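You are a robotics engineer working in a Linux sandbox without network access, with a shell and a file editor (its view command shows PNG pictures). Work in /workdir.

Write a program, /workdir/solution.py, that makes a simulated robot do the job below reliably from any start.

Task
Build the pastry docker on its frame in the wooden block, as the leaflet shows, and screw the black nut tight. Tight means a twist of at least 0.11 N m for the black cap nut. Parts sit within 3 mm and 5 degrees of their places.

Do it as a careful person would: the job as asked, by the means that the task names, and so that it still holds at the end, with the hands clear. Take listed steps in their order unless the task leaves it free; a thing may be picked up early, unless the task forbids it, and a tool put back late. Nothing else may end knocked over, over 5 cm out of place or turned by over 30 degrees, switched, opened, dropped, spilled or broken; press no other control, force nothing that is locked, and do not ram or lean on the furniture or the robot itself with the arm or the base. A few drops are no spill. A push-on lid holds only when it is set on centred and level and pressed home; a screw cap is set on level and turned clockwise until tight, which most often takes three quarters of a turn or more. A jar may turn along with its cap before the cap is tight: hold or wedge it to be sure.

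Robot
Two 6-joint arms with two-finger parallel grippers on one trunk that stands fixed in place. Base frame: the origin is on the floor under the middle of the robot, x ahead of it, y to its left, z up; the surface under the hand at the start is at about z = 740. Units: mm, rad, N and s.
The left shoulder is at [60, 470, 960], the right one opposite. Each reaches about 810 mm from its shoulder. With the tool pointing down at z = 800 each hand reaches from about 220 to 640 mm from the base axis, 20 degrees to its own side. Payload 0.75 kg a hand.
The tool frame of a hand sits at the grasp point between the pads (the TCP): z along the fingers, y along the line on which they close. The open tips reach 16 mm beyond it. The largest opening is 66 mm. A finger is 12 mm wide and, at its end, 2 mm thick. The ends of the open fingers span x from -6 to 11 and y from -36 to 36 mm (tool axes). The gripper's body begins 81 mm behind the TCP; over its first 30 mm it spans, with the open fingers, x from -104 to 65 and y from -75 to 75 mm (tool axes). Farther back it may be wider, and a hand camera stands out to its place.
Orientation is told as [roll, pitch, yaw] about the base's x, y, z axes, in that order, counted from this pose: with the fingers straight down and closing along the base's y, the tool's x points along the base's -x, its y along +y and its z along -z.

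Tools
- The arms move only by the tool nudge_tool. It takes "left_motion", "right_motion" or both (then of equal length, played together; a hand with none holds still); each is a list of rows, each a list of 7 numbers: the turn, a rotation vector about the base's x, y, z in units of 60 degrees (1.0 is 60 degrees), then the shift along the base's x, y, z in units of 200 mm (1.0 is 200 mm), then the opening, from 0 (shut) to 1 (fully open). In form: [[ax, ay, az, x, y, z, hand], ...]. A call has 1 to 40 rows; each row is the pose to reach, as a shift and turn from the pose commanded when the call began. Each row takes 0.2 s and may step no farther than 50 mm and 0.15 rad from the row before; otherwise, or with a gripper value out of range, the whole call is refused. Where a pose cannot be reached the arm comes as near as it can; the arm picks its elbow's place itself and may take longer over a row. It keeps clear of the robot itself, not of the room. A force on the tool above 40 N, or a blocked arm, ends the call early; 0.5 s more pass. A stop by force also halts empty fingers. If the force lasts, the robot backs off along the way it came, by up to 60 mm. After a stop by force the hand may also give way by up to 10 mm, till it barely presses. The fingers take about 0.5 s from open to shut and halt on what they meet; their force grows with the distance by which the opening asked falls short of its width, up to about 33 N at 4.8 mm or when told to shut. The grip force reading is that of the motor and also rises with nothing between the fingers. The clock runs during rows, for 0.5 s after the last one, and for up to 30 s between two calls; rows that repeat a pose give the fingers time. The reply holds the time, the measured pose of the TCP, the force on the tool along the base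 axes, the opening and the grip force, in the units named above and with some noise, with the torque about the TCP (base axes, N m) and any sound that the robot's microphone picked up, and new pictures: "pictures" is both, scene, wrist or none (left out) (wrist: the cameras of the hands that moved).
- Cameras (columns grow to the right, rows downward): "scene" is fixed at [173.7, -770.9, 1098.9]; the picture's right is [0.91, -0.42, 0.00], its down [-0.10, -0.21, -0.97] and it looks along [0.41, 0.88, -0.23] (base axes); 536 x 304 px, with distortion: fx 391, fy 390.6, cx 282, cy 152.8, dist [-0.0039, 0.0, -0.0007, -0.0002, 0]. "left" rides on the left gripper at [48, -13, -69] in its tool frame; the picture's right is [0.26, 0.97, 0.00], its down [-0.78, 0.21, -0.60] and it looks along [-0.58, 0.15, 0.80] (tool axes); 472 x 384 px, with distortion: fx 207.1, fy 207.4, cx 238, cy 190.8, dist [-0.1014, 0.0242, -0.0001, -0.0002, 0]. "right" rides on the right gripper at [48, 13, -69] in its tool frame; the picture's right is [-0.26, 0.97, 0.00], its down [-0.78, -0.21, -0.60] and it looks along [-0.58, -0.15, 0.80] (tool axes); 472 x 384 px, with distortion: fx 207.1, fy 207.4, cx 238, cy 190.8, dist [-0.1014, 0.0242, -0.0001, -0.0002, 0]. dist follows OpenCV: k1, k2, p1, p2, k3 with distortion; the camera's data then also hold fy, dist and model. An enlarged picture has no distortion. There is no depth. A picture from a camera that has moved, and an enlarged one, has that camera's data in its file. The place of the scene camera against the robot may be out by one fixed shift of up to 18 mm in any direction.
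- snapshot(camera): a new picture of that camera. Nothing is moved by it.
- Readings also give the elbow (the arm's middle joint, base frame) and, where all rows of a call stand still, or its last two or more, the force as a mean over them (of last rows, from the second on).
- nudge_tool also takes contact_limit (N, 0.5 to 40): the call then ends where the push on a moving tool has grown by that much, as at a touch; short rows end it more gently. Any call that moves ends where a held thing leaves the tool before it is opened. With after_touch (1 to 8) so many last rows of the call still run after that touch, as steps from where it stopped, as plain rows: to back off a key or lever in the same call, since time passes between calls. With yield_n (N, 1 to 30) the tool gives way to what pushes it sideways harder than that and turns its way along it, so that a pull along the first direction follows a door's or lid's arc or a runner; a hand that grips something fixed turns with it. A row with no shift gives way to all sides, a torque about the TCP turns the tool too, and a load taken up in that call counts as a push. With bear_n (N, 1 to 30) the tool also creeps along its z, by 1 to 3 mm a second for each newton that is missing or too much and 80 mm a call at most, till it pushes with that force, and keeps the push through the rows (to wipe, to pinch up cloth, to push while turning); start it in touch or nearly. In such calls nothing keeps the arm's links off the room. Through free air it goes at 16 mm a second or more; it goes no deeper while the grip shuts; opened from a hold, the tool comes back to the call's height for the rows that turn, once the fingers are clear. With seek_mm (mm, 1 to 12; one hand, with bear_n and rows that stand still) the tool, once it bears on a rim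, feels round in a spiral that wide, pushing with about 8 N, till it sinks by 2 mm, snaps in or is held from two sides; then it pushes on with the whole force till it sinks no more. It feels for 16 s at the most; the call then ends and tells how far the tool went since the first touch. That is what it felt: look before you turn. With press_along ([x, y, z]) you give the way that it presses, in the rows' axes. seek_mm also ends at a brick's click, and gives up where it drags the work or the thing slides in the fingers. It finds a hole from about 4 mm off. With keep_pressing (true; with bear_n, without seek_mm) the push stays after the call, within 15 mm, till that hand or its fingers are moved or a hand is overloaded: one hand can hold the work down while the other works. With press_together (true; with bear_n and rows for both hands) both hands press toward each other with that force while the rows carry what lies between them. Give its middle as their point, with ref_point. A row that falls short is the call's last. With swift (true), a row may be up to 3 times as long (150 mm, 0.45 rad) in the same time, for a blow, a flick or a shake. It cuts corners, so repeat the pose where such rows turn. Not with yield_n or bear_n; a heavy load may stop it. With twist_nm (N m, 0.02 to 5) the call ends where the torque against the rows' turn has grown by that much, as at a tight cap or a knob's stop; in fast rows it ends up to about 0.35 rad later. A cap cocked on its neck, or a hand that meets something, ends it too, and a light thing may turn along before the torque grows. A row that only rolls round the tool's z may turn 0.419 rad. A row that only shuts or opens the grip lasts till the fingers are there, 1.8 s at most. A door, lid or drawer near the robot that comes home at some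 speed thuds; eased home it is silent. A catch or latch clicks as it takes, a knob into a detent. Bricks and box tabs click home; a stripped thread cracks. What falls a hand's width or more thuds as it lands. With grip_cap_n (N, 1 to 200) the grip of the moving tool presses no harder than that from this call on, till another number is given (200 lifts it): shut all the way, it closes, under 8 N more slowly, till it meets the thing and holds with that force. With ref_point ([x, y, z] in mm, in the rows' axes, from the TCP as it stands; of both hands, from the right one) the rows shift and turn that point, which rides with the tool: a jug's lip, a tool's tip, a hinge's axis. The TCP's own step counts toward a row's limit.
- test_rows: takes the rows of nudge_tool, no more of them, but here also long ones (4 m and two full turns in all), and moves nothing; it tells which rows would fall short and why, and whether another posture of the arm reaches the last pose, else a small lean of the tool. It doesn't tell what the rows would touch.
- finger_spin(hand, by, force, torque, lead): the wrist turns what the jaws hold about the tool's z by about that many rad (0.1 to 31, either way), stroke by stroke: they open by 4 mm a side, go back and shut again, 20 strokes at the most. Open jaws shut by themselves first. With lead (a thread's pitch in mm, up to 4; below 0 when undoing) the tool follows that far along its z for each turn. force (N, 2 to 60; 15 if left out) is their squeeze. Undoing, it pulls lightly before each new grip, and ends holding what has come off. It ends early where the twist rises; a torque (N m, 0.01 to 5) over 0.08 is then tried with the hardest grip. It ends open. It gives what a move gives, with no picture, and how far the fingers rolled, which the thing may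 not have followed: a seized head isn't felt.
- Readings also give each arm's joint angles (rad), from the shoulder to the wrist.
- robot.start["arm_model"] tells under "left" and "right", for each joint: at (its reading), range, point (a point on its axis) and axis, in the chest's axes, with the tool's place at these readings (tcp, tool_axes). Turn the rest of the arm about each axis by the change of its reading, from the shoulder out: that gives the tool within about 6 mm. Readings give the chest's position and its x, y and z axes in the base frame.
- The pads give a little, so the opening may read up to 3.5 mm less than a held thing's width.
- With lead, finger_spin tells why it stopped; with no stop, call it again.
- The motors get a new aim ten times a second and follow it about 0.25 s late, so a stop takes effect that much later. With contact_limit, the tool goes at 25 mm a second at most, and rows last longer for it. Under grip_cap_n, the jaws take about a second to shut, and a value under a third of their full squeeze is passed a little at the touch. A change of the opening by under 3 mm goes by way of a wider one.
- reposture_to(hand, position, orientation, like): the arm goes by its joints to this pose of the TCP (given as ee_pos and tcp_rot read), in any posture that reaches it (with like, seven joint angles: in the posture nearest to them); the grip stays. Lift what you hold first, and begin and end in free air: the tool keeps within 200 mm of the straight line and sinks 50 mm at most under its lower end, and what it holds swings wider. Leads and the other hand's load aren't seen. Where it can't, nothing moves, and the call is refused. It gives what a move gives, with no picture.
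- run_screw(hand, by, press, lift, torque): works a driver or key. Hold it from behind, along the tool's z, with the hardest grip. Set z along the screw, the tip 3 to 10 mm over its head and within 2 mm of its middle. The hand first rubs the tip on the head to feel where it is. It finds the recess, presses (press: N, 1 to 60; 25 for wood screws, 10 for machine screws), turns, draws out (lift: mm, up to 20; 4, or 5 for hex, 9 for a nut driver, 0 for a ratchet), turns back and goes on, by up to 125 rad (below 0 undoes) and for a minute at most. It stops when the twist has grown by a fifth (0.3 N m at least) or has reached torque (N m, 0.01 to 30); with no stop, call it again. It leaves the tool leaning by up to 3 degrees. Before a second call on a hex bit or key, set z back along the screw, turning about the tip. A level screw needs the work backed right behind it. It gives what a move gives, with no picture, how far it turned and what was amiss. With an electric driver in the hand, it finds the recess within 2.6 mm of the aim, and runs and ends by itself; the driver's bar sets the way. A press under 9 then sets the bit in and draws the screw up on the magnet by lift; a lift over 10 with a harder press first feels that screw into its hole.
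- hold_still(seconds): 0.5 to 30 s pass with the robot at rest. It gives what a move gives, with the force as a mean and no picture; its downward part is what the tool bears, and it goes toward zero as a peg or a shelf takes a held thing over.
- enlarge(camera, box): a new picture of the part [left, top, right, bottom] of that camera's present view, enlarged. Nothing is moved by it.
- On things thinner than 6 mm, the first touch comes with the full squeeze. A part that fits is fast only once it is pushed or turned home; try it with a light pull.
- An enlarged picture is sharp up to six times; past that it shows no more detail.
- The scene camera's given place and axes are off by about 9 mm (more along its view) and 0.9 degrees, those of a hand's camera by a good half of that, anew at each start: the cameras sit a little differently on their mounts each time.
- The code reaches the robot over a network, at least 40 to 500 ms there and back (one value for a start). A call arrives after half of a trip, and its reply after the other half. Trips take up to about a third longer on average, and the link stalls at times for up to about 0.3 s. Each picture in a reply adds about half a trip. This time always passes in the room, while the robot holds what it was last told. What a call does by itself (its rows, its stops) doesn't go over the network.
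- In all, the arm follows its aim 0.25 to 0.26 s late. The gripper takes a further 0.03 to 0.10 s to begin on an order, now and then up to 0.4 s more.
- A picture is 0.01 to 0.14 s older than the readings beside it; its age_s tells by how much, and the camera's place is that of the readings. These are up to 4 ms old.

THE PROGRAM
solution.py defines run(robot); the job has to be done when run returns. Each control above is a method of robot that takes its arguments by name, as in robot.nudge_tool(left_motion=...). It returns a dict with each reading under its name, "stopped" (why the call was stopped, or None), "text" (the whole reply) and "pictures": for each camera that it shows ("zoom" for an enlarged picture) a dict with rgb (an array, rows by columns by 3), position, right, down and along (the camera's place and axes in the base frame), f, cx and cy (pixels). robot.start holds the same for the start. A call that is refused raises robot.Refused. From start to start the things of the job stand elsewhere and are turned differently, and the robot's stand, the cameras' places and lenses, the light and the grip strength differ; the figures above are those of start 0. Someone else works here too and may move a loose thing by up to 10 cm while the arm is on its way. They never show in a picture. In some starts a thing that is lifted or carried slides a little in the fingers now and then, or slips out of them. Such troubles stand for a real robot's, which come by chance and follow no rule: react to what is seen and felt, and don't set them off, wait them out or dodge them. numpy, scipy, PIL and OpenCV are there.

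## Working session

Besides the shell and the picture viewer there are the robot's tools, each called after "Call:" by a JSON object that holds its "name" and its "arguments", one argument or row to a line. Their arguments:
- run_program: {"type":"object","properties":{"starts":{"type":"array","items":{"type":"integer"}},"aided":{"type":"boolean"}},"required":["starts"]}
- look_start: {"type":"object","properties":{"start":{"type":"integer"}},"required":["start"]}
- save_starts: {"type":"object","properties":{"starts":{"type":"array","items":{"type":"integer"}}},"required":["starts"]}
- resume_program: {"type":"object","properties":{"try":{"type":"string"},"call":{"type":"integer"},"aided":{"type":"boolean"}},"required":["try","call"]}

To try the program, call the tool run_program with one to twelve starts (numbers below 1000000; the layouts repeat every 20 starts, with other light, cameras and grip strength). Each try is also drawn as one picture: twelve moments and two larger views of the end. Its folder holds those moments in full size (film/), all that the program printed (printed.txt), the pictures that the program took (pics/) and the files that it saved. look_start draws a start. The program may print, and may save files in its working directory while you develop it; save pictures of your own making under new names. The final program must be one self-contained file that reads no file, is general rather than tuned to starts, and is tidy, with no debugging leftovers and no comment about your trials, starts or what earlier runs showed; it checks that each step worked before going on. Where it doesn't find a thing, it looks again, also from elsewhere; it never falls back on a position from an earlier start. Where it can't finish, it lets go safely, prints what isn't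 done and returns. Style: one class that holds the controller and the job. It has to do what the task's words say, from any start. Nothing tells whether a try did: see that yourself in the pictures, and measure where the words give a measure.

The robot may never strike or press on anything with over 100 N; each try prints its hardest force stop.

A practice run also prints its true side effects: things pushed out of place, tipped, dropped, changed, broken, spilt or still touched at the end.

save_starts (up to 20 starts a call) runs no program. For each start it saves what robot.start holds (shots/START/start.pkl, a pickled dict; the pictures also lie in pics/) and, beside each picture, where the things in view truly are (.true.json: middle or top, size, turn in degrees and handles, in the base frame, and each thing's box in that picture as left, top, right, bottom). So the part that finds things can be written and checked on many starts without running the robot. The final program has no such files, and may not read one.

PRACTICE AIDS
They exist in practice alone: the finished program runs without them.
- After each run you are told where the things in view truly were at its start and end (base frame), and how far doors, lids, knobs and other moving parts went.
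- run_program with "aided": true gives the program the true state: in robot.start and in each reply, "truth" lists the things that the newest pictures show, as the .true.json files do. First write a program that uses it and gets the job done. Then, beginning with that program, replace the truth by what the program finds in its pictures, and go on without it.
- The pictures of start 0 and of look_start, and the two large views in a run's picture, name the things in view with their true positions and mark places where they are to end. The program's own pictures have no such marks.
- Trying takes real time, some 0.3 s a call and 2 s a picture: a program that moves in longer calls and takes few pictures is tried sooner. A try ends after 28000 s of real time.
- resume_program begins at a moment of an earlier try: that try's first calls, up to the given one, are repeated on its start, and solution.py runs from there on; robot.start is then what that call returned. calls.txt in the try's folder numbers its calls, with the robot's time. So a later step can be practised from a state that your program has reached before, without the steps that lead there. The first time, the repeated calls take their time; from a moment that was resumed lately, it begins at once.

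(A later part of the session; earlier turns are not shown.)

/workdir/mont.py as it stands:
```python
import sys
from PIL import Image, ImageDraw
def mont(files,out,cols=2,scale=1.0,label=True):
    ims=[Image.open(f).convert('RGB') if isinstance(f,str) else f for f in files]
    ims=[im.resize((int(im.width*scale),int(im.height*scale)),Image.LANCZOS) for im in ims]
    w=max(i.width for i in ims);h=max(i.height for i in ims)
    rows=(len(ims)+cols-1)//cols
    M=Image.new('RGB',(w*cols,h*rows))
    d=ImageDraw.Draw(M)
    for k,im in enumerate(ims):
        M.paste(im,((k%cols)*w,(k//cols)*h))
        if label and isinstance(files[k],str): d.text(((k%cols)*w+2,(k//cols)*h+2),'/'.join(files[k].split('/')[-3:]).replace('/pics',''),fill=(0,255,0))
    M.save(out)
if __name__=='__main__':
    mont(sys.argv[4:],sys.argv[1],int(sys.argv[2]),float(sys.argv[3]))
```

```bash
cd /workdir && cat src/4_job.py
```

```text
    # ---- getting about

    def near_frame(self, points, margin):
        """Whether any of the points lies, seen from above, within the margin of the docker's frame."""
        if self.tip is None:
            return True
        frame = np.linspace(self.tip.frame[:2, 3], 1.5 * self.handle[:2] - 0.5 * self.tip.frame[:2, 3], 12)
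        return np.linalg.norm(np.reshape(points, (-1, 1, 3))[..., :2] - frame, axis=2).min() < margin

    def travel(self, arm, goal):
        """Takes the hand to a pose over whatever is in the way, once the other arm is parked."""
        if self.working not in (None, arm):
            self.park(self.working)
        self.working = arm
        start = self.hand(arm)
        line = np.linspace(start[:3, 3], goal[:3, 3], 20)
        if np.linalg.norm(line[-1, :2] - line[0, :2]) < 15:
            return self.glide(arm, goal)
        way = [shifted(start, UP * max(0, self.safe_height(line[0]) - line[0, 2]))]
        for share in np.linspace(0, 1, 7)[1:]:
            step = between(start, goal, share)
            around = line[np.abs(np.linspace(0, 1, 20) - share) < 0.2]
            way.append(shifted(step, UP * max(0, self.safe_height(around) - step[2, 3])))
        if way[1][2, 3] > way[0][2, 3] and self.near_frame(line[0], 110):
            way[0][2, 3] = way[1][2, 3]
        return self.glide(arm, *way, goal, pace=32)

    def safe_height(self, points):
        if self.tip is None:
            return TABLE_Z + 80
        return self.tip.frame[2, 3] + 30 if self.near_frame(points, 105) else self.tip.frame[2, 3] - AXLE_LENGTH + 5

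    def around(self, arm, reach, heading, height):
        """A point at a reach from the arm's shoulder; the heading counts toward the other arm."""
        heading *= -np.sign(arm.shoulder[1])
        return np.array([*(arm.shoulder[:2] + reach * np.array([np.cos(heading), np.sin(heading)])), height])

    def reaches(self, arm, point):
        return 230 < np.linalg.norm(point[:2] - arm.shoulder[:2]) < REACH

    def park(self, arm):
        place = self.around(arm, 300, 20 * DEG, TABLE_Z + 190)
        self.working = arm
        self.travel(arm, pose(place, leaning(self.heading_to(arm, place), 0)))
        self.working = None

    # ---- finding things

    def survey_points(self, arm):
        return [self.around(arm, reach, heading * DEG, TABLE_Z) for reach, heading in
                ((560, 25), (560, 57), (380, 45), (400, 10), (600, 3), (660, 40), (660, 20))]

    def scan(self, arm, point, distance):
        """Takes a wide picture toward a point and notes the parts that it seems to show."""
        self.travel(arm, self.viewpoint(arm, point, distance))
        view = self.look(arm)
        fresh = [SimpleNamespace(kind=kind, frame=pose(place), sightings=[])
                 for kind in WIDTH for place in spot_parts(view, kind)]
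        fresh = [part for part in fresh if not self.on_frame(view, part.frame[:3, 3]) and
                 all(kind != part.kind or np.linalg.norm(place - part.frame[:3, 3]) > 20 for kind, place in self.rejected)]
        self.spotted = fresh + [old for old in self.spotted if np.linalg.norm(old.frame[:2, 3] - point[:2]) > 50 and
                                all(new.kind != old.kind or np.linalg.norm(gap(new.frame, old.frame)[:2]) > 45
                                    for new in fresh)]
        self.note("scan", [(part.kind, part.frame[:2, 3].round().tolist()) for part in fresh])
        return view, sorted(fresh, key=lambda part: np.linalg.norm(part.frame[:2, 3] - point[:2]))

    def on_frame(self, view, place):
        """Whether what is seen toward a place is the stack on the axle."""
        if self.tip is None:
            return False
        axle = self.tip.frame[:3, 3] - np.outer(np.linspace(0, AXLE_LENGTH, 10), UP)
        return np.linalg.norm(np.cross(axle - place, unit(place - view.frame[:3, 3])), axis=1).min() < 18

    def learn_arm(self, arm):
        """Calibrates an arm and its camera on a wheel, seen from several sides."""
        camera_found, noted = False, self.spotted
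        for point in self.survey_points(arm):
            self.travel(arm, self.viewpoint(arm, point, 260))
            camera_found = camera_found or self.find_camera(arm)
            if not camera_found:
                continue
            for wheel in [part for part in self.scan(arm, point, 260)[1] if part.kind == "wheel"][:3]:
                if self.reaches(arm, wheel.frame[:3, 3]) and self.circle(arm, wheel):
                    arm.calibrated, self.spotted = True, noted
                    self.scan(arm, point, 280)
                    return
                arm.things = []
        raise Unfinished(f"the {arm.name} arm found no wheel to calibrate on")

    def circle(self, arm, wheel):
        if not self.sight(arm, wheel, 20):
            return False
        for distance, heading, lean in ((190, 0, 18), (150, 35, 22), (150, -35, 22), (145, 0, 8), (150, 0, 30)):
            place = wheel.frame[:3, 3]
            self.glide(arm, self.viewpoint(arm, place, distance, self.heading_to(arm, place) + heading * DEG, lean * DEG))
            if not self.sight(arm, wheel, 20):
                return False
        return True

    def find_axle(self):
        """Finds the frame by its handle, then the axle's tip and collar. The arm that reaches it builds."""
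        for arm in self.arms:
            for point in self.survey_points(arm)[1:] + self.survey_points(arm)[:1]:
                handle = spot_handle(self.scan(arm, point, 330)[0])
                for side in (1, -1) if handle else ():
                    place = handle[0] + side * 115 * handle[1] + UP * 47
                    if self.reaches(arm, place) and self.confirm_axle(arm, place):
                        self.handle = handle[0]
                        self.builder, self.helper = arm, self.arms[arm is self.arms[0]]
                        return
        raise Unfinished("the frame's axle was not found")

    def confirm_axle(self, arm, place):
        tip = SimpleNamespace(kind="tip", frame=pose(place), sightings=[])
        self.glide(arm, self.viewpoint(arm, place, 165, lean=24 * DEG))
        collar = self.measure(arm, "collar", pose(place - UP * AXLE_LENGTH), 35)
        if collar is None:
            return False
        tip.frame = pose((self.camera(arm, collar[0]) @ collar[1])[:3, 3] + UP * AXLE_LENGTH)
        if not self.sight(arm, tip, 8):
            return False
        self.tip = tip
        return True

    def find(self, kind):
        """Gives an arm and a part of that kind that it has just measured; the builder's parts go first."""
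        sweep = [(arm, point) for arm in (self.builder, self.helper) for point in self.survey_points(arm)]
        left_to_scan = [(arm, point, distance) for distance in (280, 220) for arm, point in sweep]
        for _ in range(60):
            noted = [(arm is self.helper, np.linalg.norm(gap(self.hand(arm), part.frame)[:3]), arm, part.frame[:3, 3])
                     for arm in self.arms for part in self.spotted
                     if part.kind == kind and self.reaches(arm, part.frame[:3, 3])]
            if noted:
                arm, place = min(noted, key=lambda entry: entry[:2])[2:]
                for part in self.scan(arm, place, 190)[1]:
                    if part.kind == kind and np.linalg.norm(part.frame[:2, 3] - place[:2]) < 50:
                        self.spotted = [other for other in self.spotted if other is not part]
                        if self.sight(arm, part, 14):
                            return arm, part
                        self.rejected.append((kind, part.frame[:3, 3]))
            elif left_to_scan:
                if len(left_to_scan) == len(sweep):
                    self.rejected = []
                self.scan(*left_to_scan.pop(0))
        raise Unfinished(f"no {kind} was found")

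    # ---- handling parts

    def grasp_pose(self, arm, part):
        """Where the hand takes a part; on a wheel the fingers meet two opposite spikes."""
        heading = self.heading_to(arm, part.frame[:3, 3])
        if part.kind == "wheel":
            heading += wrapped(spin_of(part.frame) - heading, PITCH["wheel"])
        beyond = 1.0 if part.kind == "nut" else 3.0
        return pose(part.frame[:3, 3] + turn(UP * heading) @ [beyond, 0, GRIP_HEIGHT[part.kind]], leaning(heading, LEAN))

    def pick(self, arm, part):
        """Grips a part and lifts it. Gives its pose in the hand, or None."""
        arm.opening = min(FULL_OPENING, WIDTH[part.kind] + 22)
        self.travel(arm, shifted(self.grasp_pose(arm, part), UP * 40))
        self.glide(arm, shifted(self.grasp_pose(arm, part), UP * 7))
        if not self.sight(arm, part, 5):
            return None
        self.settle(arm, self.grasp_pose(arm, part), (1.6, 1.2), 4)
        held = inverse(self.hand(arm)) @ part.frame
        held[1, 3] = 0
        self.set_opening(arm, 0)
        self.glide(arm, shifted(self.hand(arm), UP * 25), free=False)
        return self.check_held(arm, part.kind, held)

    def holding(self, arm):
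        return arm.opening == 0 and self.reading[arm.name + "_grip_width"] > 5

    def check_held(self, arm, kind, held):
        """Measures where a part sits in the fingers. None if it is gone, askew or about to slide out."""
        found = self.holding(arm) and self.measure(arm, kind, self.hand(arm) @ held, 6, (6, 0.1), True)
        if not found:
            return None
        held = inverse(self.hand(arm, found[0])) @ self.camera(arm, found[0]) @ found[1]
        self.note("held", held[:3, 3], "axis", held[:3, 2], "width", self.reading[arm.name + "_grip_width"])
        return held if tilt_of(pose(0, leaning(0, LEAN)) @ held) < 10 * DEG else None

    @staticmethod
    def holding_at(held, place, heading):
        """The hand pose that has the held part upright at a place, with the fingers along a heading."""
        axes = leaning(heading, LEAN)
        axes = swing(axes @ held[:3, 2], UP) @ axes
        return pose(place - axes @ held[:3, 3], axes)

    def release(self, arm, kind, height):
        self.set_opening(arm, WIDTH[kind] + 16)
        self.glide(arm, shifted(self.hand(arm), UP * max(0, height - self.hand(arm)[2, 3])), free=False)
        arm.opening = FULL_OPENING

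    def set_down(self, arm, kind):
        """Sets whatever the hand holds on the table between the arms, and opens it."""
        if not self.holding(arm):
            arm.opening = FULL_OPENING
            self.glide(arm, shifted(self.hand(arm), UP * 20), free=False)
            return
        middle = (self.builder.shoulder + self.helper.shoulder) / 2
        spot = np.array([middle[0] + 305, middle[1], TABLE_Z])
        goal = pose(spot + UP * GRIP_HEIGHT[kind], leaning(self.heading_to(arm, spot), LEAN))
        self.travel(arm, shifted(goal, UP * 30))
        for depth in (3, 8, 13):
            self.glide(arm, shifted(goal, -UP * depth), pace=6, free=False)
            self.note("set down", gap(goal, self.hand(arm))[:3])
            if gap(goal, self.hand(arm))[2] > 3 - depth:
                break
        self.release(arm, kind, TABLE_Z + 50)
        self.spotted.append(SimpleNamespace(kind=kind, frame=pose(spot)))

    def fetch(self, kind):
        """Ends with a part of that kind in the builder's hand. Gives its pose there."""
        for _ in range(10):
            arm, part = self.find(kind)
            held = self.pick(arm, part)
            if held is not None and arm is self.builder:
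                return held
            if not self.holding(arm):
                self.spotted.append(part)
            self.set_down(arm, kind)
        raise Unfinished(f"a {kind} could not be picked up")

    # ---- building

    def axle_heading(self):
        """The heading at the axle that keeps the fingers clear of the frame's bend."""
        tip = self.tip.frame[:3, 3]
        heading = self.heading_to(self.builder, tip)
        return heading + np.clip(wrapped(spin_to(tip, self.handle) - heading, np.pi), -20 * DEG, 20 * DEG)

    def over_tip(self, held, height):
        return self.holding_at(held, self.tip.frame[:3, 3] + UP * height, self.axle_heading())

    def from_tip(self, held):
        way = (self.hand(self.builder) @ held)[:3, 3] - self.tip.frame[:3, 3]
        self.note("from tip", way)
        return way

    def line_up(self, kind, held):
        """Measures the held part and the tip from one pose. Gives the part's pose in the hand, or None."""
        arm = self.builder
        self.travel(arm, self.over_tip(held, 40))
        self.tip.sightings = []
        if not (self.sight(arm, self.tip, 6) or self.sight(arm, self.tip, 25)):
            raise Unfinished("the axle's tip is no longer seen")
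        return self.check_held(arm, kind, held)

    def hover(self, held):
        """Brings the held part to just above the tip, centred."""
        self.glide(self.builder, self.over_tip(held, 10))
        for _ in range(5):
            self.glide(self.builder, self.over_tip(held, 3.5), pace=4)
            way = self.from_tip(held)
            if np.hypot(*way[:2]) < 0.9 or way[2] < -1:
                break

    def slip_on(self, held):
        """Lowers the held part lightly on the tip. Tells whether it sank."""
        self.hover(held)
        miss = np.zeros(3)
        for depth in (5, 9):
            self.glide(self.builder, shifted(self.over_tip(held, -depth), -miss), pace=3, free=False)
            way = self.from_tip(held)
            if way[2] < -3.5:
                return True
            miss[:2] = way[:2]
        return False

    def thread(self, kind, held, seat):
        """Puts the held part on the axle, lowers it to its seat and lets go. Tells whether it got there."""
        arm = self.builder
        for _ in range(8):
            held = self.line_up(kind, held)
            if held is None:
                break
            if self.slip_on(held):
                self.glide(arm, self.over_tip(held, -13), pace=6, free=False)
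                seen = self.check_held(arm, kind, held)
                if seen is not None and np.hypot(*self.from_tip(seen)[:2]) < 5 and self.from_tip(seen)[2] < -6:
                    self.glide(arm, self.over_tip(seen, seat + 1), pace=10, free=False)
                    self.from_tip(seen)
                    self.release(arm, kind, self.tip.frame[2, 3] + 30)
                    return True
        self.set_down(arm, kind)
        return False

    def seated(self, kind, seat):
        """Whether a part of that kind is seen on the axle at its seat, counted from the tip."""
        arm, place = self.builder, self.tip.frame[:3, 3] + UP * seat
        for side in (0, 25, -25):
            if side or np.linalg.norm(gap(self.hand(arm), self.tip.frame)[:2]) > 15:
                self.travel(arm, pose(self.tip.frame[:3, 3] + UP * 30, leaning(self.axle_heading() + side * DEG, LEAN)))
            found = self.measure(arm, kind, pose(place), 5, (4, 0.02))
            if found and np.abs((self.camera(arm, found[0]) @ found[1])[:3, 3] - place).max() < 4.5:
                return True
        return False

    def stack(self, kind, seat):
        for _ in range(6):
            threaded = self.thread(kind, self.fetch(kind), seat)
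            if self.seated(kind, seat):
                return
            if threaded:
                raise Unfinished(f"a {kind} went on the axle but is not seen at its place")
        raise Unfinished(f"a {kind} would not go on the axle")
```

```bash
cd /workdir && cat src/9_dev.py x4.py x6.py dev.py; ls runs; nproc
```

```text
import pickle, time
from PIL import Image
np.set_printoptions(precision=2, suppress=True, linewidth=220)
class Spy:
    def __init__(s, robot):
        s.robot=robot; s.start=robot.start; s.Refused=robot.Refused; s.n=0; s.t=0; s.truth=robot.start.get('truth'); s.log=[]
    def __getattr__(s, name):
        def f(**k):
            r=getattr(s.robot,name)(**k); s.n+=1; s.t=r.get('time',s.t)
            if r.get('truth'): s.truth=r['truth']
            s.log.append((s.n,name,k,{a:b for a,b in r.items() if a not in('pictures','text')}))
            if r.get('stopped'): print('  [%d] STOPPED'%s.n,name,r['stopped'])
            extra=[l for l in r['text'].split('\n') if not l.startswith(('time','left_','right_','chest','left joints','right joints')) and 'it has an f' not in l and l.strip()] if name not in('snapshot',) else []
            if extra: print('  [%d] %s:'%(s.n,name),' | '.join(extra)[:400])
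            return r
        return f
class Dev(Docker):
    def __init__(s, robot):
        s.fits=[]
        super().__init__(Spy(robot))
    def note(s,*w): print('[%d %.0fs]'%(s.robot.n,s.robot.t),*[round(x,2) if isinstance(x,float) else x for x in w])
    def seen(s,view,kind,frame,score):
        s.note('seen',kind,frame[:3,3],'axis',np.degrees(frame[:2,2]),'score',float(score))
        s.fits.append(dict(n=s.robot.n,kind=kind,frame=frame,score=score,cam=view.frame,joints=view.joints,f=view.f,centre=view.centre))
        im=np.clip(view.rgb,0,255).astype('uint8').copy(); Image.fromarray(im).save('raw_%03d.png'%s.robot.n)
        _,px,_,_,outer=traced(view,kind,frame)
        for u,o in zip(px,outer): cv2.circle(im,tuple(np.round(np.clip(u,-99,999)).astype(int)),0 if kind=='tip' else 1,(0,255,0) if o else (0,120,255),-1)
        cv2.putText(im,'%d %s %.2f'%(s.robot.n,kind,score),(4,376),0,.6,(255,255,255),1)
        Image.fromarray(im).save('fit_%03d_%s.jpg'%(s.robot.n,kind),quality=88)
    def dump(s):
        pickle.dump(dict(fits=s.fits,log=s.robot.log,arms=[{k:v for k,v in vars(a).items() if k!='lens'} for a in s.arms]),open('log.pkl','wb'))
    def save(s,tag):
        for a in s.arms: a.lens={k:(v if k!='rgb' else np.zeros(v.shape,'uint8')) for k,v in a.lens.items()}
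        st={k:v for k,v in vars(s).items() if k not in('robot','fits','reading')}
        open('state_%03d_%s.z'%(s.robot.n,tag),'wb').write(zlib.compress(pickle.dumps((s.robot.n,st))))
    def true(s,kind,near=None):
        c=[t for t in (s.robot.truth or []) if kind in t['name']]
        if c:
            near=s.hand(s.builder)[:3,3] if near is None else near
            t=min(c,key=lambda t:np.linalg.norm(np.array(t['centre'])-near)); s.note('   TRUE',t['name'],t['centre'],'tilt',t.get('tilt'),'yaw',t.get('yaw'))
import zlib,base64
def restore(robot,blob):
    d=Dev.__new__(Dev); d.fits=[]; d.robot=Spy(robot)
    d.robot.n,st=pickle.loads(zlib.decompress(base64.b64decode(blob))); vars(d).update(st)
    d.take(robot.start if 'left_ee_pos' in robot.start else d.robot.hold_still(seconds=.5)); return d
def run(robot):
    d=Dev(robot)
    try:
        for arm in d.arms: d.regain_aim(arm)
        for arm in d.arms[::-1]: d.learn_arm(arm)
        d.find_axle(); d.save('axle')
        for level,kind in enumerate(ORDER[:-1]):
            d.stack(kind,10*level-81.5); d.note('=== LEVEL',level,kind); d.save('level%d'%level)
        d.held=d.fetch('nut'); d.held=d.line_up('nut',d.held); d.save('nut')
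    finally: d.dump()
def run(robot):
    d=restore(robot,BLOB); arm=d.builder
    def rd(tag): d.note(tag,'F',d.reading['left_wrist_force'],'T',d.reading['left_torque'],'w',d.reading['left_grip_width'])
    try:
        h0=d.heading_to(arm,d.tip.frame[:3,3]); H=[h0+45*DEG]
        d.axle_heading=lambda:H[0]
        held=d.line_up('nut',d.held)
        d.hover(held); rd('hover')
        for depth in(3,7,12):
            d.glide(arm,d.over_tip(held,-depth),pace=3,free=False); d.from_tip(held); rd(depth)
        s=d.check_held(arm,'nut',held); d.from_tip(s); d.true('nut')
        z=d.from_tip(held)[2]
        for k in range(3):
            H[0]-=30*DEG
            d.glide(arm,d.over_tip(held,z-5),pace=16,free=False); d.from_tip(held); rd('turn')
            s=d.check_held(arm,'nut',held); d.true('nut')
        d.set_opening(arm,40); d.look(arm,d.tip.frame[:3,3],35); d.true('nut')
        d.held=held; del d.axle_heading; d.save('on')
    finally: d.dump()
import json,glob,pickle,numpy as np,cv2
from PIL import Image
from mont import mont
np.set_printoptions(precision=2,suppress=True,linewidth=200)
def load(f):
    f=f.replace('.png','').replace('.json','')
    c=json.load(open(f+'.json'))
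    for k in('position','right','down','along'): c[k]=np.array(c[k])
    c['rgb']=np.array(Image.open(f+'.png').convert('RGB')); return c
def lib():
    g={}
    for f in ('src/1_geom.py','src/2_vision.py','src/2b_blobs.py'): exec(open(f).read(),g)
    return g
from types import SimpleNamespace
def toview(c):
    from scipy.spatial.transform import Rotation
    F=np.eye(4); F[:3,:3]=Rotation.from_matrix(np.c_[c['right'],c['down'],c['along']]).as_matrix(); F[:3,3]=c['position']
    d=c.get('dist',[0,0])
    return SimpleNamespace(rgb=c['rgb'].astype(np.float32),frame=F,f=c['f'],centre=np.array([c['cx'],c['cy']]),k1=d[0],k2=d[1])
def draw(L,v,items,s=1.5,crop=None):
    im=cv2.resize(np.clip(v.rgb,0,255).astype('uint8'),None,fx=s,fy=s); U=[]
    for kind,F in items:
        _,px,_,ac,outer=L['traced'](v,kind,F); U.append(px)
        for u,o in zip(px,outer): cv2.circle(im,tuple(np.round((u+.5)*s-.5).astype(int)),1,(0,255,0) if o else (0,120,255),-1)
    im=Image.fromarray(im)
    if crop:
        c=(np.concatenate(U).min(0)+np.concatenate(U).max(0))/2*s; im=im.crop((int(c[0]-crop/2),int(c[1]-crop/2),int(c[0]+crop/2),int(c[1]+crop/2)))
    return im
002_start0
003_start0
004_start0
005_start0
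005_start5
006_start2
007_start10
007_start5
008_start5
009_start5
010_start12
010_start5
011_start12
012_start13
012_start5
013_start13
2
```

View /workdir/start0/pics/000_scene.png

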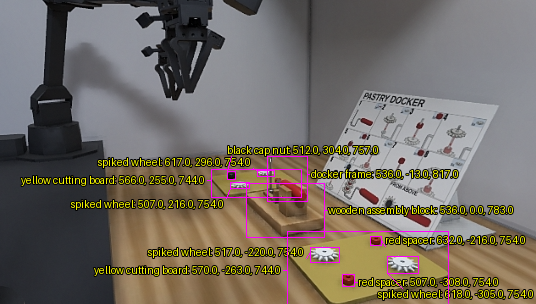

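```bash
cd /workdir && ls start0 start0/pics shots shots/0 shots/0/pics runs/012_start5 | head -120; cat lay.py; cat start0/pics/000_scene.json; cat shots/0/pics/*scene*.true.json | head -c 3000
```

```text
runs/012_start5:
calls.txt
film
film.png
fit_004_fingers.jpg
fit_007_wheel.jpg
fit_009_wheel.jpg
fit_011_wheel.jpg
fit_013_wheel.jpg
fit_015_wheel.jpg
fit_017_wheel.jpg
fit_022_fingers.jpg
fit_025_wheel.jpg
fit_027_wheel.jpg
fit_029_wheel.jpg
fit_031_wheel.jpg
fit_033_wheel.jpg
fit_035_wheel.jpg
fit_064_collar.jpg
fit_070_collar.jpg
log.pkl
pics
printed.txt
raw_004.png
raw_007.png
raw_009.png
raw_011.png
raw_013.png
raw_015.png
raw_017.png
raw_022.png
raw_025.png
raw_027.png
raw_029.png
raw_031.png
raw_033.png
raw_035.png
raw_064.png
raw_070.png
solution.py

shots:
0
1
10
11
12
13
14
15
16
17
18
19
2
3
4
5
6
7
8
9

shots/0:
pics
start.pkl

shots/0/pics:
000_left.json
000_left.png
000_left.true.json
000_right.json
000_right.png
000_right.true.json
000_scene.json
000_scene.png
000_scene.true.json

start0:
pics

start0/pics:
000_left.json
000_left.png
000_right.json
000_right.png
000_scene.json
000_scene.png
import pickle,json
from PIL import Image
from mont import mont
ims=[]
for s in range(20):
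    d=pickle.load(open(f'shots/{s}/start.pkl','rb'))
    T={}
    for c in ['scene','left','right']:
        for t in json.load(open(f'shots/{s}/pics/000_{c}.true.json'))['things']:
            T[(t['name'],tuple(t['centre']))]=t
    print('start',s,d['left_ee_pos'],d['right_ee_pos'],d['chest position'], d['pictures']['scene']['position'],d['pictures']['scene']['along'],d['pictures']['scene']['f'],d['pictures']['left']['f'],d['pictures']['right']['f'],d['arm_model']['left']['point'][1])
    print('   ','; '.join(f"{k[0].split()[-1]} {[int(x) for x in k[1]]}"+(f" y{t['yaw']}" if k[0].split()[-1] in('frame','block','board') else '')+(f" {t['size']}" if s==-1 else '') for k,t in sorted(T.items())))
    print('   ',set((k[0].split()[-1],tuple(t['size'])) for k,t in T.items()))
    ims.append(Image.fromarray(d['pictures']['scene']['rgb']))
mont(ims,'v/a.png',4,0.9)
print(d.keys(), d['pictures']['scene'].keys())
{"position": [173.7, -770.9, 1098.9], "right": [0.9073, -0.4205, 0.0], "down": [-0.0981, -0.2117, -0.9724], "along": [0.4089, 0.8823, -0.2333], "f": 391.0, "cx": 282.0, "cy": 152.8, "fy": 390.6, "dist": [-0.0039, 0.0, -0.0007, -0.0002, 0], "model": "radial", "age_s": 0.102}{"time_s": 0.0, "things": [{"name": "spiked wheel", "centre": [507.0, 216.0, 754.0], "size": [51.0, 51.0, 10.0], "yaw": -91.0, "tilt": 0, "foot_top_z": [749.0, 759.0], "box": [230, 182, 249, 188]}, {"name": "red spacer", "centre": [632.0, -216.0, 754.0], "size": [19.0, 19.0, 10.0], "yaw": -93.0, "tilt": 0, "foot_top_z": [749.0, 759.0], "box": [370, 236, 381, 245]}, {"name": "spiked wheel", "centre": [517.0, -220.0, 754.0], "size": [51.0, 51.0, 10.0], "yaw": -81.0, "tilt": 0, "foot_top_z": [749.0, 759.0], "box": [310, 247, 339, 262]}, {"name": "red spacer", "centre": [620.0, 209.0, 754.0], "size": [19.0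, 19.0, 10.0], "yaw": -91.0, "tilt": 0, "foot_top_z": [749.0, 759.0]}, {"name": "spiked wheel", "centre": [617.0, 296.0, 754.0], "size": [51.0, 51.0, 10.0], "yaw": -71.0, "tilt": 0, "foot_top_z": [749.0, 759.0], "box": [257, 170, 274, 176]}, {"name": "red spacer", "centre": [507.0, -308.0, 754.0], "size": [19.0, 19.0, 10.0], "yaw": -93.0, "tilt": 0, "foot_top_z": [749.0, 759.0], "box": [342, 274, 354, 286]}, {"name": "spiked wheel", "centre": [618.0, -305.0, 754.0], "size": [51.0, 51.0, 10.0], "yaw": -86.0, "tilt": 0, "foot_top_z": [749.0, 759.0], "box": [387, 256, 418, 273]}, {"name": "black cap nut", "centre": [512.0, 304.0, 757.0], "size": [26.0, 26.0, 17.0], "yaw": -91.0, "tilt": 0, "foot_top_z": [749.0, 766.0], "box": [227, 171, 235, 179]}, {"name": "docker frame", "centre": [536.0, -13.0, 817.0], "size": [175.0, 24.0, 97.0], "yaw": -90.0, "tilt": 0, "foot_top_z": [768.0, 865.0], "box": [267, 156, 307, 201]}, {"name": "wooden assembly block", "centre": [536.0, 0.0, 783.0], "size": [210.0, 100.0, 86.0], "yaw": -90.0, "tilt": 0, "foot_top_z": [740.0, 826.0], "box": [246, 183, 324, 237]}, {"name": "yellow cutting board", "centre": [566.0, 255.0, 744.0], "size": [180.0, 220.0, 9.0], "yaw": -91.0, "tilt": 0, "foot_top_z": [740.0, 749.0], "box": [211, 169, 301, 197]}, {"name": "yellow cutting board", "centre": [570.0, -263.0, 744.0], "size": [180.0, 220.0, 9.0], "yaw": -93.0, "tilt": 0, "foot_top_z": [740.0, 749.0], "box": [287, 231, 448, 308]}]}
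```

```bash
cd /workdir && python lay.py | grep -v "^    {" | cut -c1-520; ls runs/012_start5/pics | head -100 | tr '\n' ' '
```

```text
start 0 [332.0, 120.9, 1019.1] [307.3, -175.0, 1057.2] [-0.1, -0.1, 960.0] [ 173.7 -770.9 1098.9] [ 0.4089  0.8823 -0.2333] 391.0 207.1 207.1 [60.0, 470.0, 0.0]
    nut [512, 304, 757]; frame [536, -13, 817] y-90.0; spacer [507, -308, 754]; spacer [620, 209, 754]; spacer [632, -216, 754]; wheel [507, 216, 754]; wheel [517, -220, 754]; wheel [617, 296, 754]; wheel [618, -305, 754]; block [536, 0, 783] y-90.0; board [566, 255, 744] y-91.0; board [570, -263, 744] y-93.0
start 1 [316.0, 159.8, 1068.2] [323.5, -720.3, 1074.7] [-0.2, 0.1, 960.0] [   38.3 -1024.7  1274.9] [ 0.4154  0.8538 -0.3138] 426.0 207.1 207.1 [60.0, 470.0, 0.0]
    nut [511, 298, 757]; frame [536, -13, 817] y-90.0; spacer [508, -283, 754]; spacer [621, 205, 754]; spacer [644, -209, 754]; wheel [508, 210, 754]; wheel [529, -197, 754]; wheel [616, 292, 754]; wheel [617, -296, 754]; block [536, 0, 783] y-90.0; board [566, 250, 744] y-90.0
start 2 [322.8, 144.5, 1019.7] [360.7, -209.7, 1019.6] [0.1, -0.1, 959.9] [ 270.8  119.8 1739.9] [ 0.284  -0.1326 -0.9496] 426.0 207.1 207.1 [60.0, 470.0, 0.0]
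    nut [518, 288, 757]; frame [536, -13, 817] y-90.0; spacer [506, -298, 754]; spacer [626, -200, 754]; spacer [626, 192, 754]; wheel [511, -210, 754]; wheel [513, 200, 754]; wheel [616, -290, 754]; wheel [623, 280, 754]; block [536, 0, 783] y-90.0; board [566, -250, 744] y-90.0; board [572, 239, 744] y-91.0
start 3 [315.0, 161.0, 1067.0] [323.6, -141.3, 1019.3] [0.2, 0.1, 959.8] [ 351.1 -794.3 1105.7] [ 0.2048  0.9471 -0.247 ] 379.6 207.1 207.1 [60.0, 470.0, 0.0]
    nut [511, 298, 757]; frame [536, -13, 817] y-90.0; spacer [515, -277, 754]; spacer [621, 205, 754]; spacer [648, -198, 754]; wheel [508, 210, 754]; wheel [533, -190, 754]; wheel [616, 292, 754]; wheel [625, -286, 754]; block [536, 0, 783] y-90.0; board [566, 250, 744] y-90.0; board [581, -238, 744] y-99.0
start 4 [316.1, 160.6, 1074.1] [272.2, -97.5, 1061.6] [-0.1, -0.2, 959.9] [ 208.1 -739.1 1131.2] [ 0.3685  0.8865 -0.2799] 377.4 207.1 207.1 [60.0, 470.0, 0.0]
    nut [515, 305, 757]; frame [536, -13, 817] y-90.0; spacer [507, -281, 754]; spacer [619, 205, 754]; spacer [627, -182, 754]; wheel [507, 217, 754]; wheel [512, -193, 754]; wheel [617, -272, 754]; wheel [620, 292, 754]; block [536, 0, 783] y-90.0; board [567, 253, 744] y-94.0
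start 5 [324.5, 140.1, 1019.6] [365.1, -203.3, 1019.6] [-0.1, 0.1, 960.2] [  72.3 -645.9 1212.7] [ 0.5428  0.729  -0.417 ] 426.0 207.1 207.1 [60.0, 470.0, 0.0]
    nut [512, 285, 757]; frame [536, -13, 817] y-90.0; spacer [513, -290, 754]; spacer [624, 195, 754]; spacer [625, -182, 754]; wheel [511, -202, 754]; wheel [511, 197, 754]; wheel [617, 282, 754]; wheel [622, -273, 754]; block [536, 0, 783] y-90.0; board [568, 238, 744] y-89.0; board [569, -237, 744] y-85.0
start 6 [320.0, 150.6, 1018.9] [334.6, -111.8, 1018.4] [0.0, 0.0, 959.9] [ 288.3 -725.6 1282.9] [ 0.2853  0.8294 -0.4802] 361.8 207.1 207.1 [60.0, 470.0, 0.0]
    nut [510, 301, 757]; frame [536, -13, 817] y-90.0; spacer [506, -298, 754]; spacer [622, 211, 754]; spacer [626, -200, 754]; wheel [509, 213, 754]; wheel [511, -210, 754]; wheel [615, 298, 754]; wheel [616, -290, 754]; block [536, 0, 783] y-90.0; board [566, -250, 744] y-90.0; board [566, 255, 744] y-89.0
start 7 [390.5, 210.7, 1019.1] [324.5, -138.9, 1019.4] [0.1, -0.0, 960.1] [ 176.6 -718.8 1207. ] [ 0.3947  0.8385 -0.3756] 373.5 207.1 207.1 [60.0, 470.0, 0.0]
    nut [511, 298, 757]; frame [536, -13, 817] y-90.0; spacer [515, -299, 754]; spacer [619, -184, 754]; spacer [621, 205, 754]; wheel [506, -211, 754]; wheel [508, 210, 754]; wheel [616, 292, 754]; wheel [622, -275, 754]; block [536, 0, 783] y-90.0; board [566, 250, 744] y-90.0; board [567, -243, 744] y-81.0
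start 8 [273.8, 94.9, 1065.5] [370.8, -192.7, 1019.5] [0.1, -0.0, 960.2] [    4.2 -1022.1  1285.4] [ 0.4501  0.8351 -0.3164] 426.0 207.1 207.1 [60.0, 470.0, 0.0]
    nut [511, 298, 757]; frame [536, -13, 817] y-90.0; spacer [513, -279, 754]; spacer [621, 205, 754]; spacer [653, -212, 754]; wheel [508, 210, 754]; wheel [539, -194, 754]; wheel [616, 292, 754]; wheel [622, -297, 754]; block [536, 0, 783] y-90.0; board [583, -246, 744] y-104.0
start 9 [266.7, 113.7, 1085.6] [313.5, -164.1, 1097.6] [-0.1, 0.1, 960.3] [ 174.2 -687.5 1263.5] [ 0.3945  0.8033 -0.4462] 373.9 207.1 207.1 [60.0, 470.0, 0.0]
    nut [520, 297, 757]; frame [536, -13, 817] y-90.0; spacer [507, -288, 754]; spacer [621, 194, 754]; spacer [633, -199, 754]; wheel [509, 210, 754]; wheel [518, -201, 754]; wheel [617, -288, 754]; wheel [624, 282, 754]; block [536, 0, 783] y-90.0; board [570, -244, 744] y-94.0
start 10 [274.2, 93.6, 1053.4] [314.3, -163.0, 1042.2] [0.1, -0.1, 960.0] [ 202.2 -717.2 1217.6] [ 0.3663  0.8439 -0.392 ] 370.4 207.1 207.1 [60.0, 470.0, 0.0]
    nut [520, 296, 757]; frame [536, -13, 817] y-90.0; spacer [508, -290, 754]; spacer [618, 191, 754]; spacer [632, -197, 754]; wheel [507, 209, 754]; wheel [517, -202, 754]; wheel [618, -286, 754]; wheel [623, 278, 754]; block [536, 0, 783] y-90.0; board [570, -244, 744] y-92.0
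start 11 [274.7, 91.5, 1059.3] [325.8, -134.8, 1019.1] [0.1, 0.0, 960.1] [ 261.3 -724.2 1267.7] [ 0.2898  0.8422 -0.4547] 370.0 207.1 207.1 [60.0, 470.0, 0.0]
    nut [511, 298, 757]; frame [536, -13, 817] y-90.0; spacer [508, -287, 754]; spacer [621, 205, 754]; spacer [638, -201, 754]; wheel [508, 210, 754]; wheel [522, -200, 754]; wheel [616, 292, 754]; wheel [619, -290, 754]; block [536, 0, 783] y-90.0; board [573, -245, 744] y-96.0
start 12 [260.2, 128.8, 1100.4] [366.1, -200.2, 1041.6] [0.1, -0.0, 960.1] [ 166.5 -729.9 1089.8] [ 0.4201  0.8717 -0.2525] 426.0 207.1 207.1 [60.0, 470.0, 0.0]
    nut [511, 298, 757]; frame [536, -13, 817] y-90.0; spacer [509, -281, 754]; spacer [621, 205, 754]; spacer [625, -179, 754]; wheel [508, 210, 754]; wheel [510, -193, 754]; wheel [616, 292, 754]; wheel [618, -269, 754]; block [536, 0, 783] y-90.0; board [567, -231, 744] y-88.0
start 13 [263.4, 122.6, 1075.3] [322.2, -144.0, 1019.8] [-0.2, 0.1, 960.1] [  10.2 -641.8 1162.7] [ 0.5888  0.7491 -0.3036] 397.6 207.1 207.1 [60.0, 470.0, 0.0]
    nut [511, 298, 757]; frame [536, -13, 817] y-90.0; spacer [506, -298, 754]; spacer [621, 205, 754]; spacer [626, -200, 754]; wheel [508, 210, 754]; wheel [511, -210, 754]; wheel [616, -290, 754]; wheel [616, 292, 754]; block [536, 0, 783] y-90.0; board [566, -250, 744] y-90.0
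start 14 [370.9, 192.5, 1019.8] [363.6, -204.9, 1042.3] [-0.2, 0.1, 960.0] [ 244.5 -772.  1106.8] [ 0.3243  0.9029 -0.282 ] 419.1 207.1 207.1 [60.0, 470.0, 0.0]
    nut [511, 298, 757]; frame [536, -13, 817] y-90.0; spacer [506, -298, 754]; spacer [621, 205, 754]; spacer [626, -200, 754]; wheel [508, 210, 754]; wheel [511, -210, 754]; wheel [616, -290, 754]; wheel [616, 292, 754]; block [536, 0, 783] y-90.0; board [566, -250, 744] y-90.0; board [566, 250, 744] y-90.0
start 15 [334.0, 116.0, 1018.2] [362.6, -207.3, 1049.8] [-0.2, 0.1, 959.9] [ 111.  -689.9 1182.7] [ 0.4674  0.7987 -0.3789] 426.0 207.1 207.1 [60.0, 470.0, 0.0]
    nut [521, 302, 757]; frame [536, -13, 817] y-90.0; spacer [506, -298, 754]; spacer [622, 198, 754]; spacer [626, -200, 754]; wheel [510, 215, 754]; wheel [511, -210, 754]; wheel [616, -290, 754]; wheel [625, 285, 754]; block [536, 0, 783] y-90.0; board [566, -250, 744] y-90.0; board [571, 249, 744] y-96.0
start 16 [334.6, 114.9, 1018.8] [311.3, -167.2, 1099.5] [0.1, 0.1, 960.1] [  46.6 -618.8 1258.4] [ 0.6266  0.6568 -0.4196] 399.4 207.1 207.1 [60.0, 470.0, 0.0]
    nut [511, 298, 757]; frame [536, -13, 817] y-90.0; spacer [509, -292, 754]; spacer [621, 205, 754]; spacer [635, -203, 754]; wheel [508, 210, 754]; wheel [520, -205, 754]; wheel [616, 292, 754]; wheel [619, -292, 754]; block [536, 0, 783] y-90.0; board [566, 250, 744] y-90.0; board [572, -248, 744] y-94.0
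start 17 [374.0, 185.3, 1019.0] [370.2, -193.1, 1019.6] [-0.1, -0.1, 960.1] [  57.4 -688.6 1153.6] [ 0.5714  0.7671 -0.2918] 398.9 207.1 207.1 [60.0, 470.0, 0.0]
    nut [511, 298, 757]; frame [536, -13, 817] y-90.0; spacer [513, -304, 754]; spacer [621, 205, 754]; spacer [629, -202, 754]; wheel [508, 210, 754]; wheel [515, -216, 754]; wheel [616, 292, 754]; wheel [622, -293, 754]; block [536, 0, 783] y-90.0; board [566, 250, 744] y-90.0; board [571, -254, 744] y-88.0
start 18 [320.2, 149.8, 1019.6] [263.5, -119.5, 1089.0] [0.2, -0.0, 960.0] [  76.3 -615.2 1273.1] [ 0.5973  0.6675 -0.4446] 393.6 207.1 207.1 [60.0, 470.0, 0.0]
    nut [516, 297, 757]; frame [536, -13, 817] y-90.0; spacer [511, -285, 754]; spacer [620, 197, 754]; spacer [625, -179, 754]; wheel [508, 210, 754]; wheel [511, -196, 754]; wheel [621, -270, 754]; wheel [621, 284, 754]; block [536, 0, 783] y-90.0; board [568, 246, 744] y-94.0
start 19 [333.2, 117.9, 1018.9] [316.4, -157.6, 1093.6] [0.0, -0.2, 960.2] [  17.6 -643.2 1175.1] [ 0.6617  0.6809 -0.3139] 404.2 207.1 207.1 [60.0, 470.0, 0.0]
    nut [512, 290, 757]; frame [536, -13, 817] y-90.0; spacer [506, -298, 754]; spacer [621, 196, 754]; spacer [626, -200, 754]; wheel [508, 202, 754]; wheel [511, -210, 754]; wheel [616, -290, 754]; wheel [617, 283, 754]; block [536, 0, 783] y-90.0; board [566, -250, 744] y-90.0; board [567, 241, 744] y-91.0
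dict_keys(['stopped', 'text', 'time', 'left_ee_pos', 'left_tcp_rot', 'left_wrist_force', 'left_torque', 'left_grip_width', 'left_finger_force', 'left_joint angles', 'left_elbow', 'right_ee_pos', 'right_tcp_rot', 'right_wrist_force', 'right_torque', 'right_grip_width', 'right_finger_force', 'right_joint angles', 'right_elbow', 'chest position', 'chest axes', 'pictures', 'arm_model']) dict_keys(['position', 'right', 'down', 'along', 'f', 'cx', 'cy', 'fy', 'dist', 'model', 'age_s', 'rgb'])
000_left.json 000_left.png 000_right.json 000_right.png 000_scene.json 000_scene.png 004_zoom.json 004_zoom.png 007_right.json 007_right.png 008_zoom.json 008_zoom.png 010_zoom.json 010_zoom.png 013_zoom.json 013_zoom.png 015_zoom.json 015_zoom.png 018_zoom.json 018_zoom.png 021_zoom.json 021_zoom.png 023_right.json 023_right.png 027_zoom.json 027_zoom.png 030_left.json 030_left.png 031_zoom.json 031_zoom.png 033_zoom.json 033_zoom.png 036_zoom.json 036_zoom.png 038_zoom.json 038_zoom.png 041_zoom.json 041_zoom.png 043_zoom.json 043_zoom.png 046_left.json 046_left.png 048_left.json 048_left.png 051_left.json 051_left.png 053_left.json 053_left.png 056_left.json 056_left.png 058_left.json 058_left.png 061_left.json 061_left.png 063_left.json 063_left.png 067_right.json 067_right.png 070_right.json 070_right.png 072_right.json 072_right.png 075_right.json 075_right.png 077_right.json 077_right.png 080_zoom.json 080_zoom.png 082_right.json 082_right.png 085_right.json 085_right.png 087_zoom.json 087_zoom.png 
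```

```bash
cd /workdir && cut -c1-220 runs/012_start5/printed.txt | tail -70; cat mont.py
```

```text
[4 5s] seen fingers [ 485.09 -272.71  888.51] axis [20.96  9.71] score 0.8
[6 7s] scan [('wheel', [636.0, -270.0]), ('wheel', [522.0, -190.0]), ('spacer', [648.0, -172.0]), ('spacer', [519.0, -283.0])]
[7 7s] seen wheel [ 517.35 -194.35  755.27] axis [-1.62 -2.32] score 0.66
[7 7s] calibration [ 0.    0.39  0.39 -1.37  1.61 -0.61  0.02  0.03 -0.01] rms 0.18
[9 10s] seen wheel [ 504.49 -206.84  744.03] axis [0.14 0.35] score 0.64
[9 10s] calibration [ 0.    0.63 -0.83 -0.41  2.35 -2.86 -0.06  0.13 -0.04] rms 0.39
[11 13s] seen wheel [ 505.61 -201.78  747.71] axis [0.56 0.12] score 0.67
[11 13s] calibration [-0.    0.38 -1.01  0.33  2.48 -3.57  0.36  0.44 -0.04] rms 0.47
[13 18s] seen wheel [ 507.96 -199.73  750.73] axis [0.08 0.33] score 0.69
[13 18s] calibration [ 0.    0.15 -0.81  0.3   2.27 -3.07  0.47  0.61 -0.  ] rms 0.57
[15 22s] seen wheel [ 506.94 -199.41  752.23] axis [0.29 0.15] score 0.69
[15 22s] calibration [-0.   -0.03 -0.42  0.27  2.08 -3.13  0.44  0.52  0.  ] rms 0.64
[17 25s] seen wheel [ 506.77 -200.7   751.68] axis [-0.07  0.12] score 0.72
[17 25s] calibration [-0.   -0.07 -0.41  0.18  2.09 -2.87  0.45  0.53  0.02] rms 0.65
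[19 29s] scan [('wheel', [624.0, -271.0]), ('wheel', [509.0, -198.0]), ('spacer', [628.0, -176.0]), ('spacer', [512.0, -289.0])]
[22 36s] seen fingers [497.74 275.32 881.46] axis [21.09 -9.65] score 0.84
[24 38s] scan [('wheel', [621.0, 278.0]), ('wheel', [499.0, 213.0]), ('spacer', [606.0, 196.0]), ('nut', [515.0, 296.0])]
[25 38s] seen wheel [619.76 279.6  746.97] axis [-1.4  -7.45] score 0.66
[25 38s] calibration [ 0.   -0.46 -0.46  7.02 -1.44  2.7   0.09 -0.02 -0.04] rms 0.56
[27 42s] seen wheel [618.64 255.09 753.96] axis [-0.35 -0.29] score 0.72
[27 42s] calibration [ 0.   -0.24 -0.59  7.41 -1.4   1.18  0.53  0.07 -0.02] rms 0.54
[29 46s] seen wheel [616.84 253.35 752.78] axis [0.17 0.15] score 0.77
[29 46s] calibration [-0.   -0.21 -0.16  7.05 -1.65  1.47  0.76 -0.13  0.  ] rms 0.62
[31 50s] seen wheel [616.6  254.08 750.56] axis [ 0.03 -0.11] score 0.71
[31 50s] calibration [-0.   -0.12  0.03  7.   -1.91  1.36  0.88 -0.17  0.02] rms 0.63
[33 54s] seen wheel [616.96 254.89 748.63] axis [0.19 0.01] score 0.75
[33 54s] calibration [-0.    0.02 -0.39  7.03 -1.71  1.6   0.76 -0.13  0.02] rms 0.65
[35 57s] seen wheel [617.52 254.11 749.1 ] axis [-0.09  0.08] score 0.69
[35 57s] calibration [-0.    0.03 -0.37  7.05 -1.73  1.52  0.76 -0.12  0.02] rms 0.62
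[37 61s] scan [('wheel', [619.0, 253.0]), ('wheel', [509.0, 172.0]), ('spacer', [625.0, 164.0]), ('nut', [514.0, 262.0])]
[39 65s] scan [('wheel', [602.0, -306.0]), ('wheel', [491.0, -229.0]), ('wheel', [509.0, 173.0]), ('spacer', [624.0, 166.0])]
[41 70s] scan [('wheel', [603.0, -309.0]), ('wheel', [513.0, 171.0])]
[43 73s] scan [('wheel', [510.0, 171.0])]
[45 77s] scan [('wheel', [619.0, 250.0]), ('spacer', [623.0, 161.0])]
[47 82s] scan [('wheel', [491.0, -229.0]), ('wheel', [619.0, 255.0]), ('wheel', [508.0, 173.0]), ('spacer', [488.0, -317.0]), ('spacer', [623.0, 166.0])]
[49 85s] scan [('wheel', [618.0, 253.0]), ('spacer', [623.0, 164.0])]
[51 88s] scan [('wheel', [606.0, -310.0]), ('wheel', [619.0, 254.0]), ('wheel', [509.0, 172.0]), ('spacer', [624.0, 164.0]), ('nut', [514.0, 262.0])]
[54 95s] scan [('wheel', [623.0, 299.0]), ('wheel', [514.0, 210.0]), ('wheel', [512.0, -201.0]), ('spacer', [630.0, -181.0])]
[56 98s] scan [('wheel', [517.0, 218.0]), ('wheel', [515.0, -197.0]), ('spacer', [518.0, -287.0])]
[58 102s] scan [('wheel', [626.0, -266.0]), ('wheel', [509.0, -193.0])]
[60 106s] scan [('wheel', [621.0, -267.0]), ('spacer', [625.0, -172.0])]
[62 110s] scan [('wheel', [623.0, -275.0]), ('wheel', [510.0, -201.0]), ('spacer', [627.0, -182.0])]
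[64 113s] seen collar [ 517.88 -190.07  770.6 ] axis [ 0.01 -0.  ] score 0.07
[66 116s] scan [('wheel', [621.0, -271.0]), ('spacer', [624.0, -177.0])]
[68 119s] scan [('wheel', [624.0, -270.0]), ('wheel', [509.0, -198.0]), ('spacer', [627.0, -177.0]), ('spacer', [512.0, -288.0])]
[70 122s] seen collar [ 516.57 -192.61  777.11] axis [0. 0.] score 0.03
Traceback (most recent call last):
  File "solution.py", line 979, in run
    d.find_axle(); d.save('axle')
    ~~~~~~~~~~~^^
  File "solution.py", line 731, in find_axle
    raise Unfinished("the frame's axle was not found")
<run_path>.Unfinished: the frame's axle was not found
import sys
from PIL import Image, ImageDraw
def mont(files,out,cols=2,scale=1.0,label=True):
    ims=[Image.open(f).convert('RGB') if isinstance(f,str) else f for f in files]
    ims=[im.resize((int(im.width*scale),int(im.height*scale)),Image.LANCZOS) for im in ims]
    w=max(i.width for i in ims);h=max(i.height for i in ims)
    rows=(len(ims)+cols-1)//cols
    M=Image.new('RGB',(w*cols,h*rows))
    d=ImageDraw.Draw(M)
    for k,im in enumerate(ims):
        M.paste(im,((k%cols)*w,(k//cols)*h))
        if label and isinstance(files[k],str): d.text(((k%cols)*w+2,(k//cols)*h+2),'/'.join(files[k].split('/')[-3:]).replace('/pics',''),fill=(0,255,0))
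    M.save(out)
if __name__=='__main__':
    mont(sys.argv[4:],sys.argv[1],int(sys.argv[2]),float(sys.argv[3]))
```

```bash
cd /workdir && python mont.py v/a.png 4 0.8 runs/012_start5/pics/{000_left,000_right,030_left,046_left,048_left,051_left,053_left,056_left,058_left,061_left,063_left,067_right}.png; python - <<'E'
from mont import mont
mont([f'shots/{s}/pics/000_left.png' for s in range(20)],'v/b.png',5,0.65)
E
```

```text
(no output)
```

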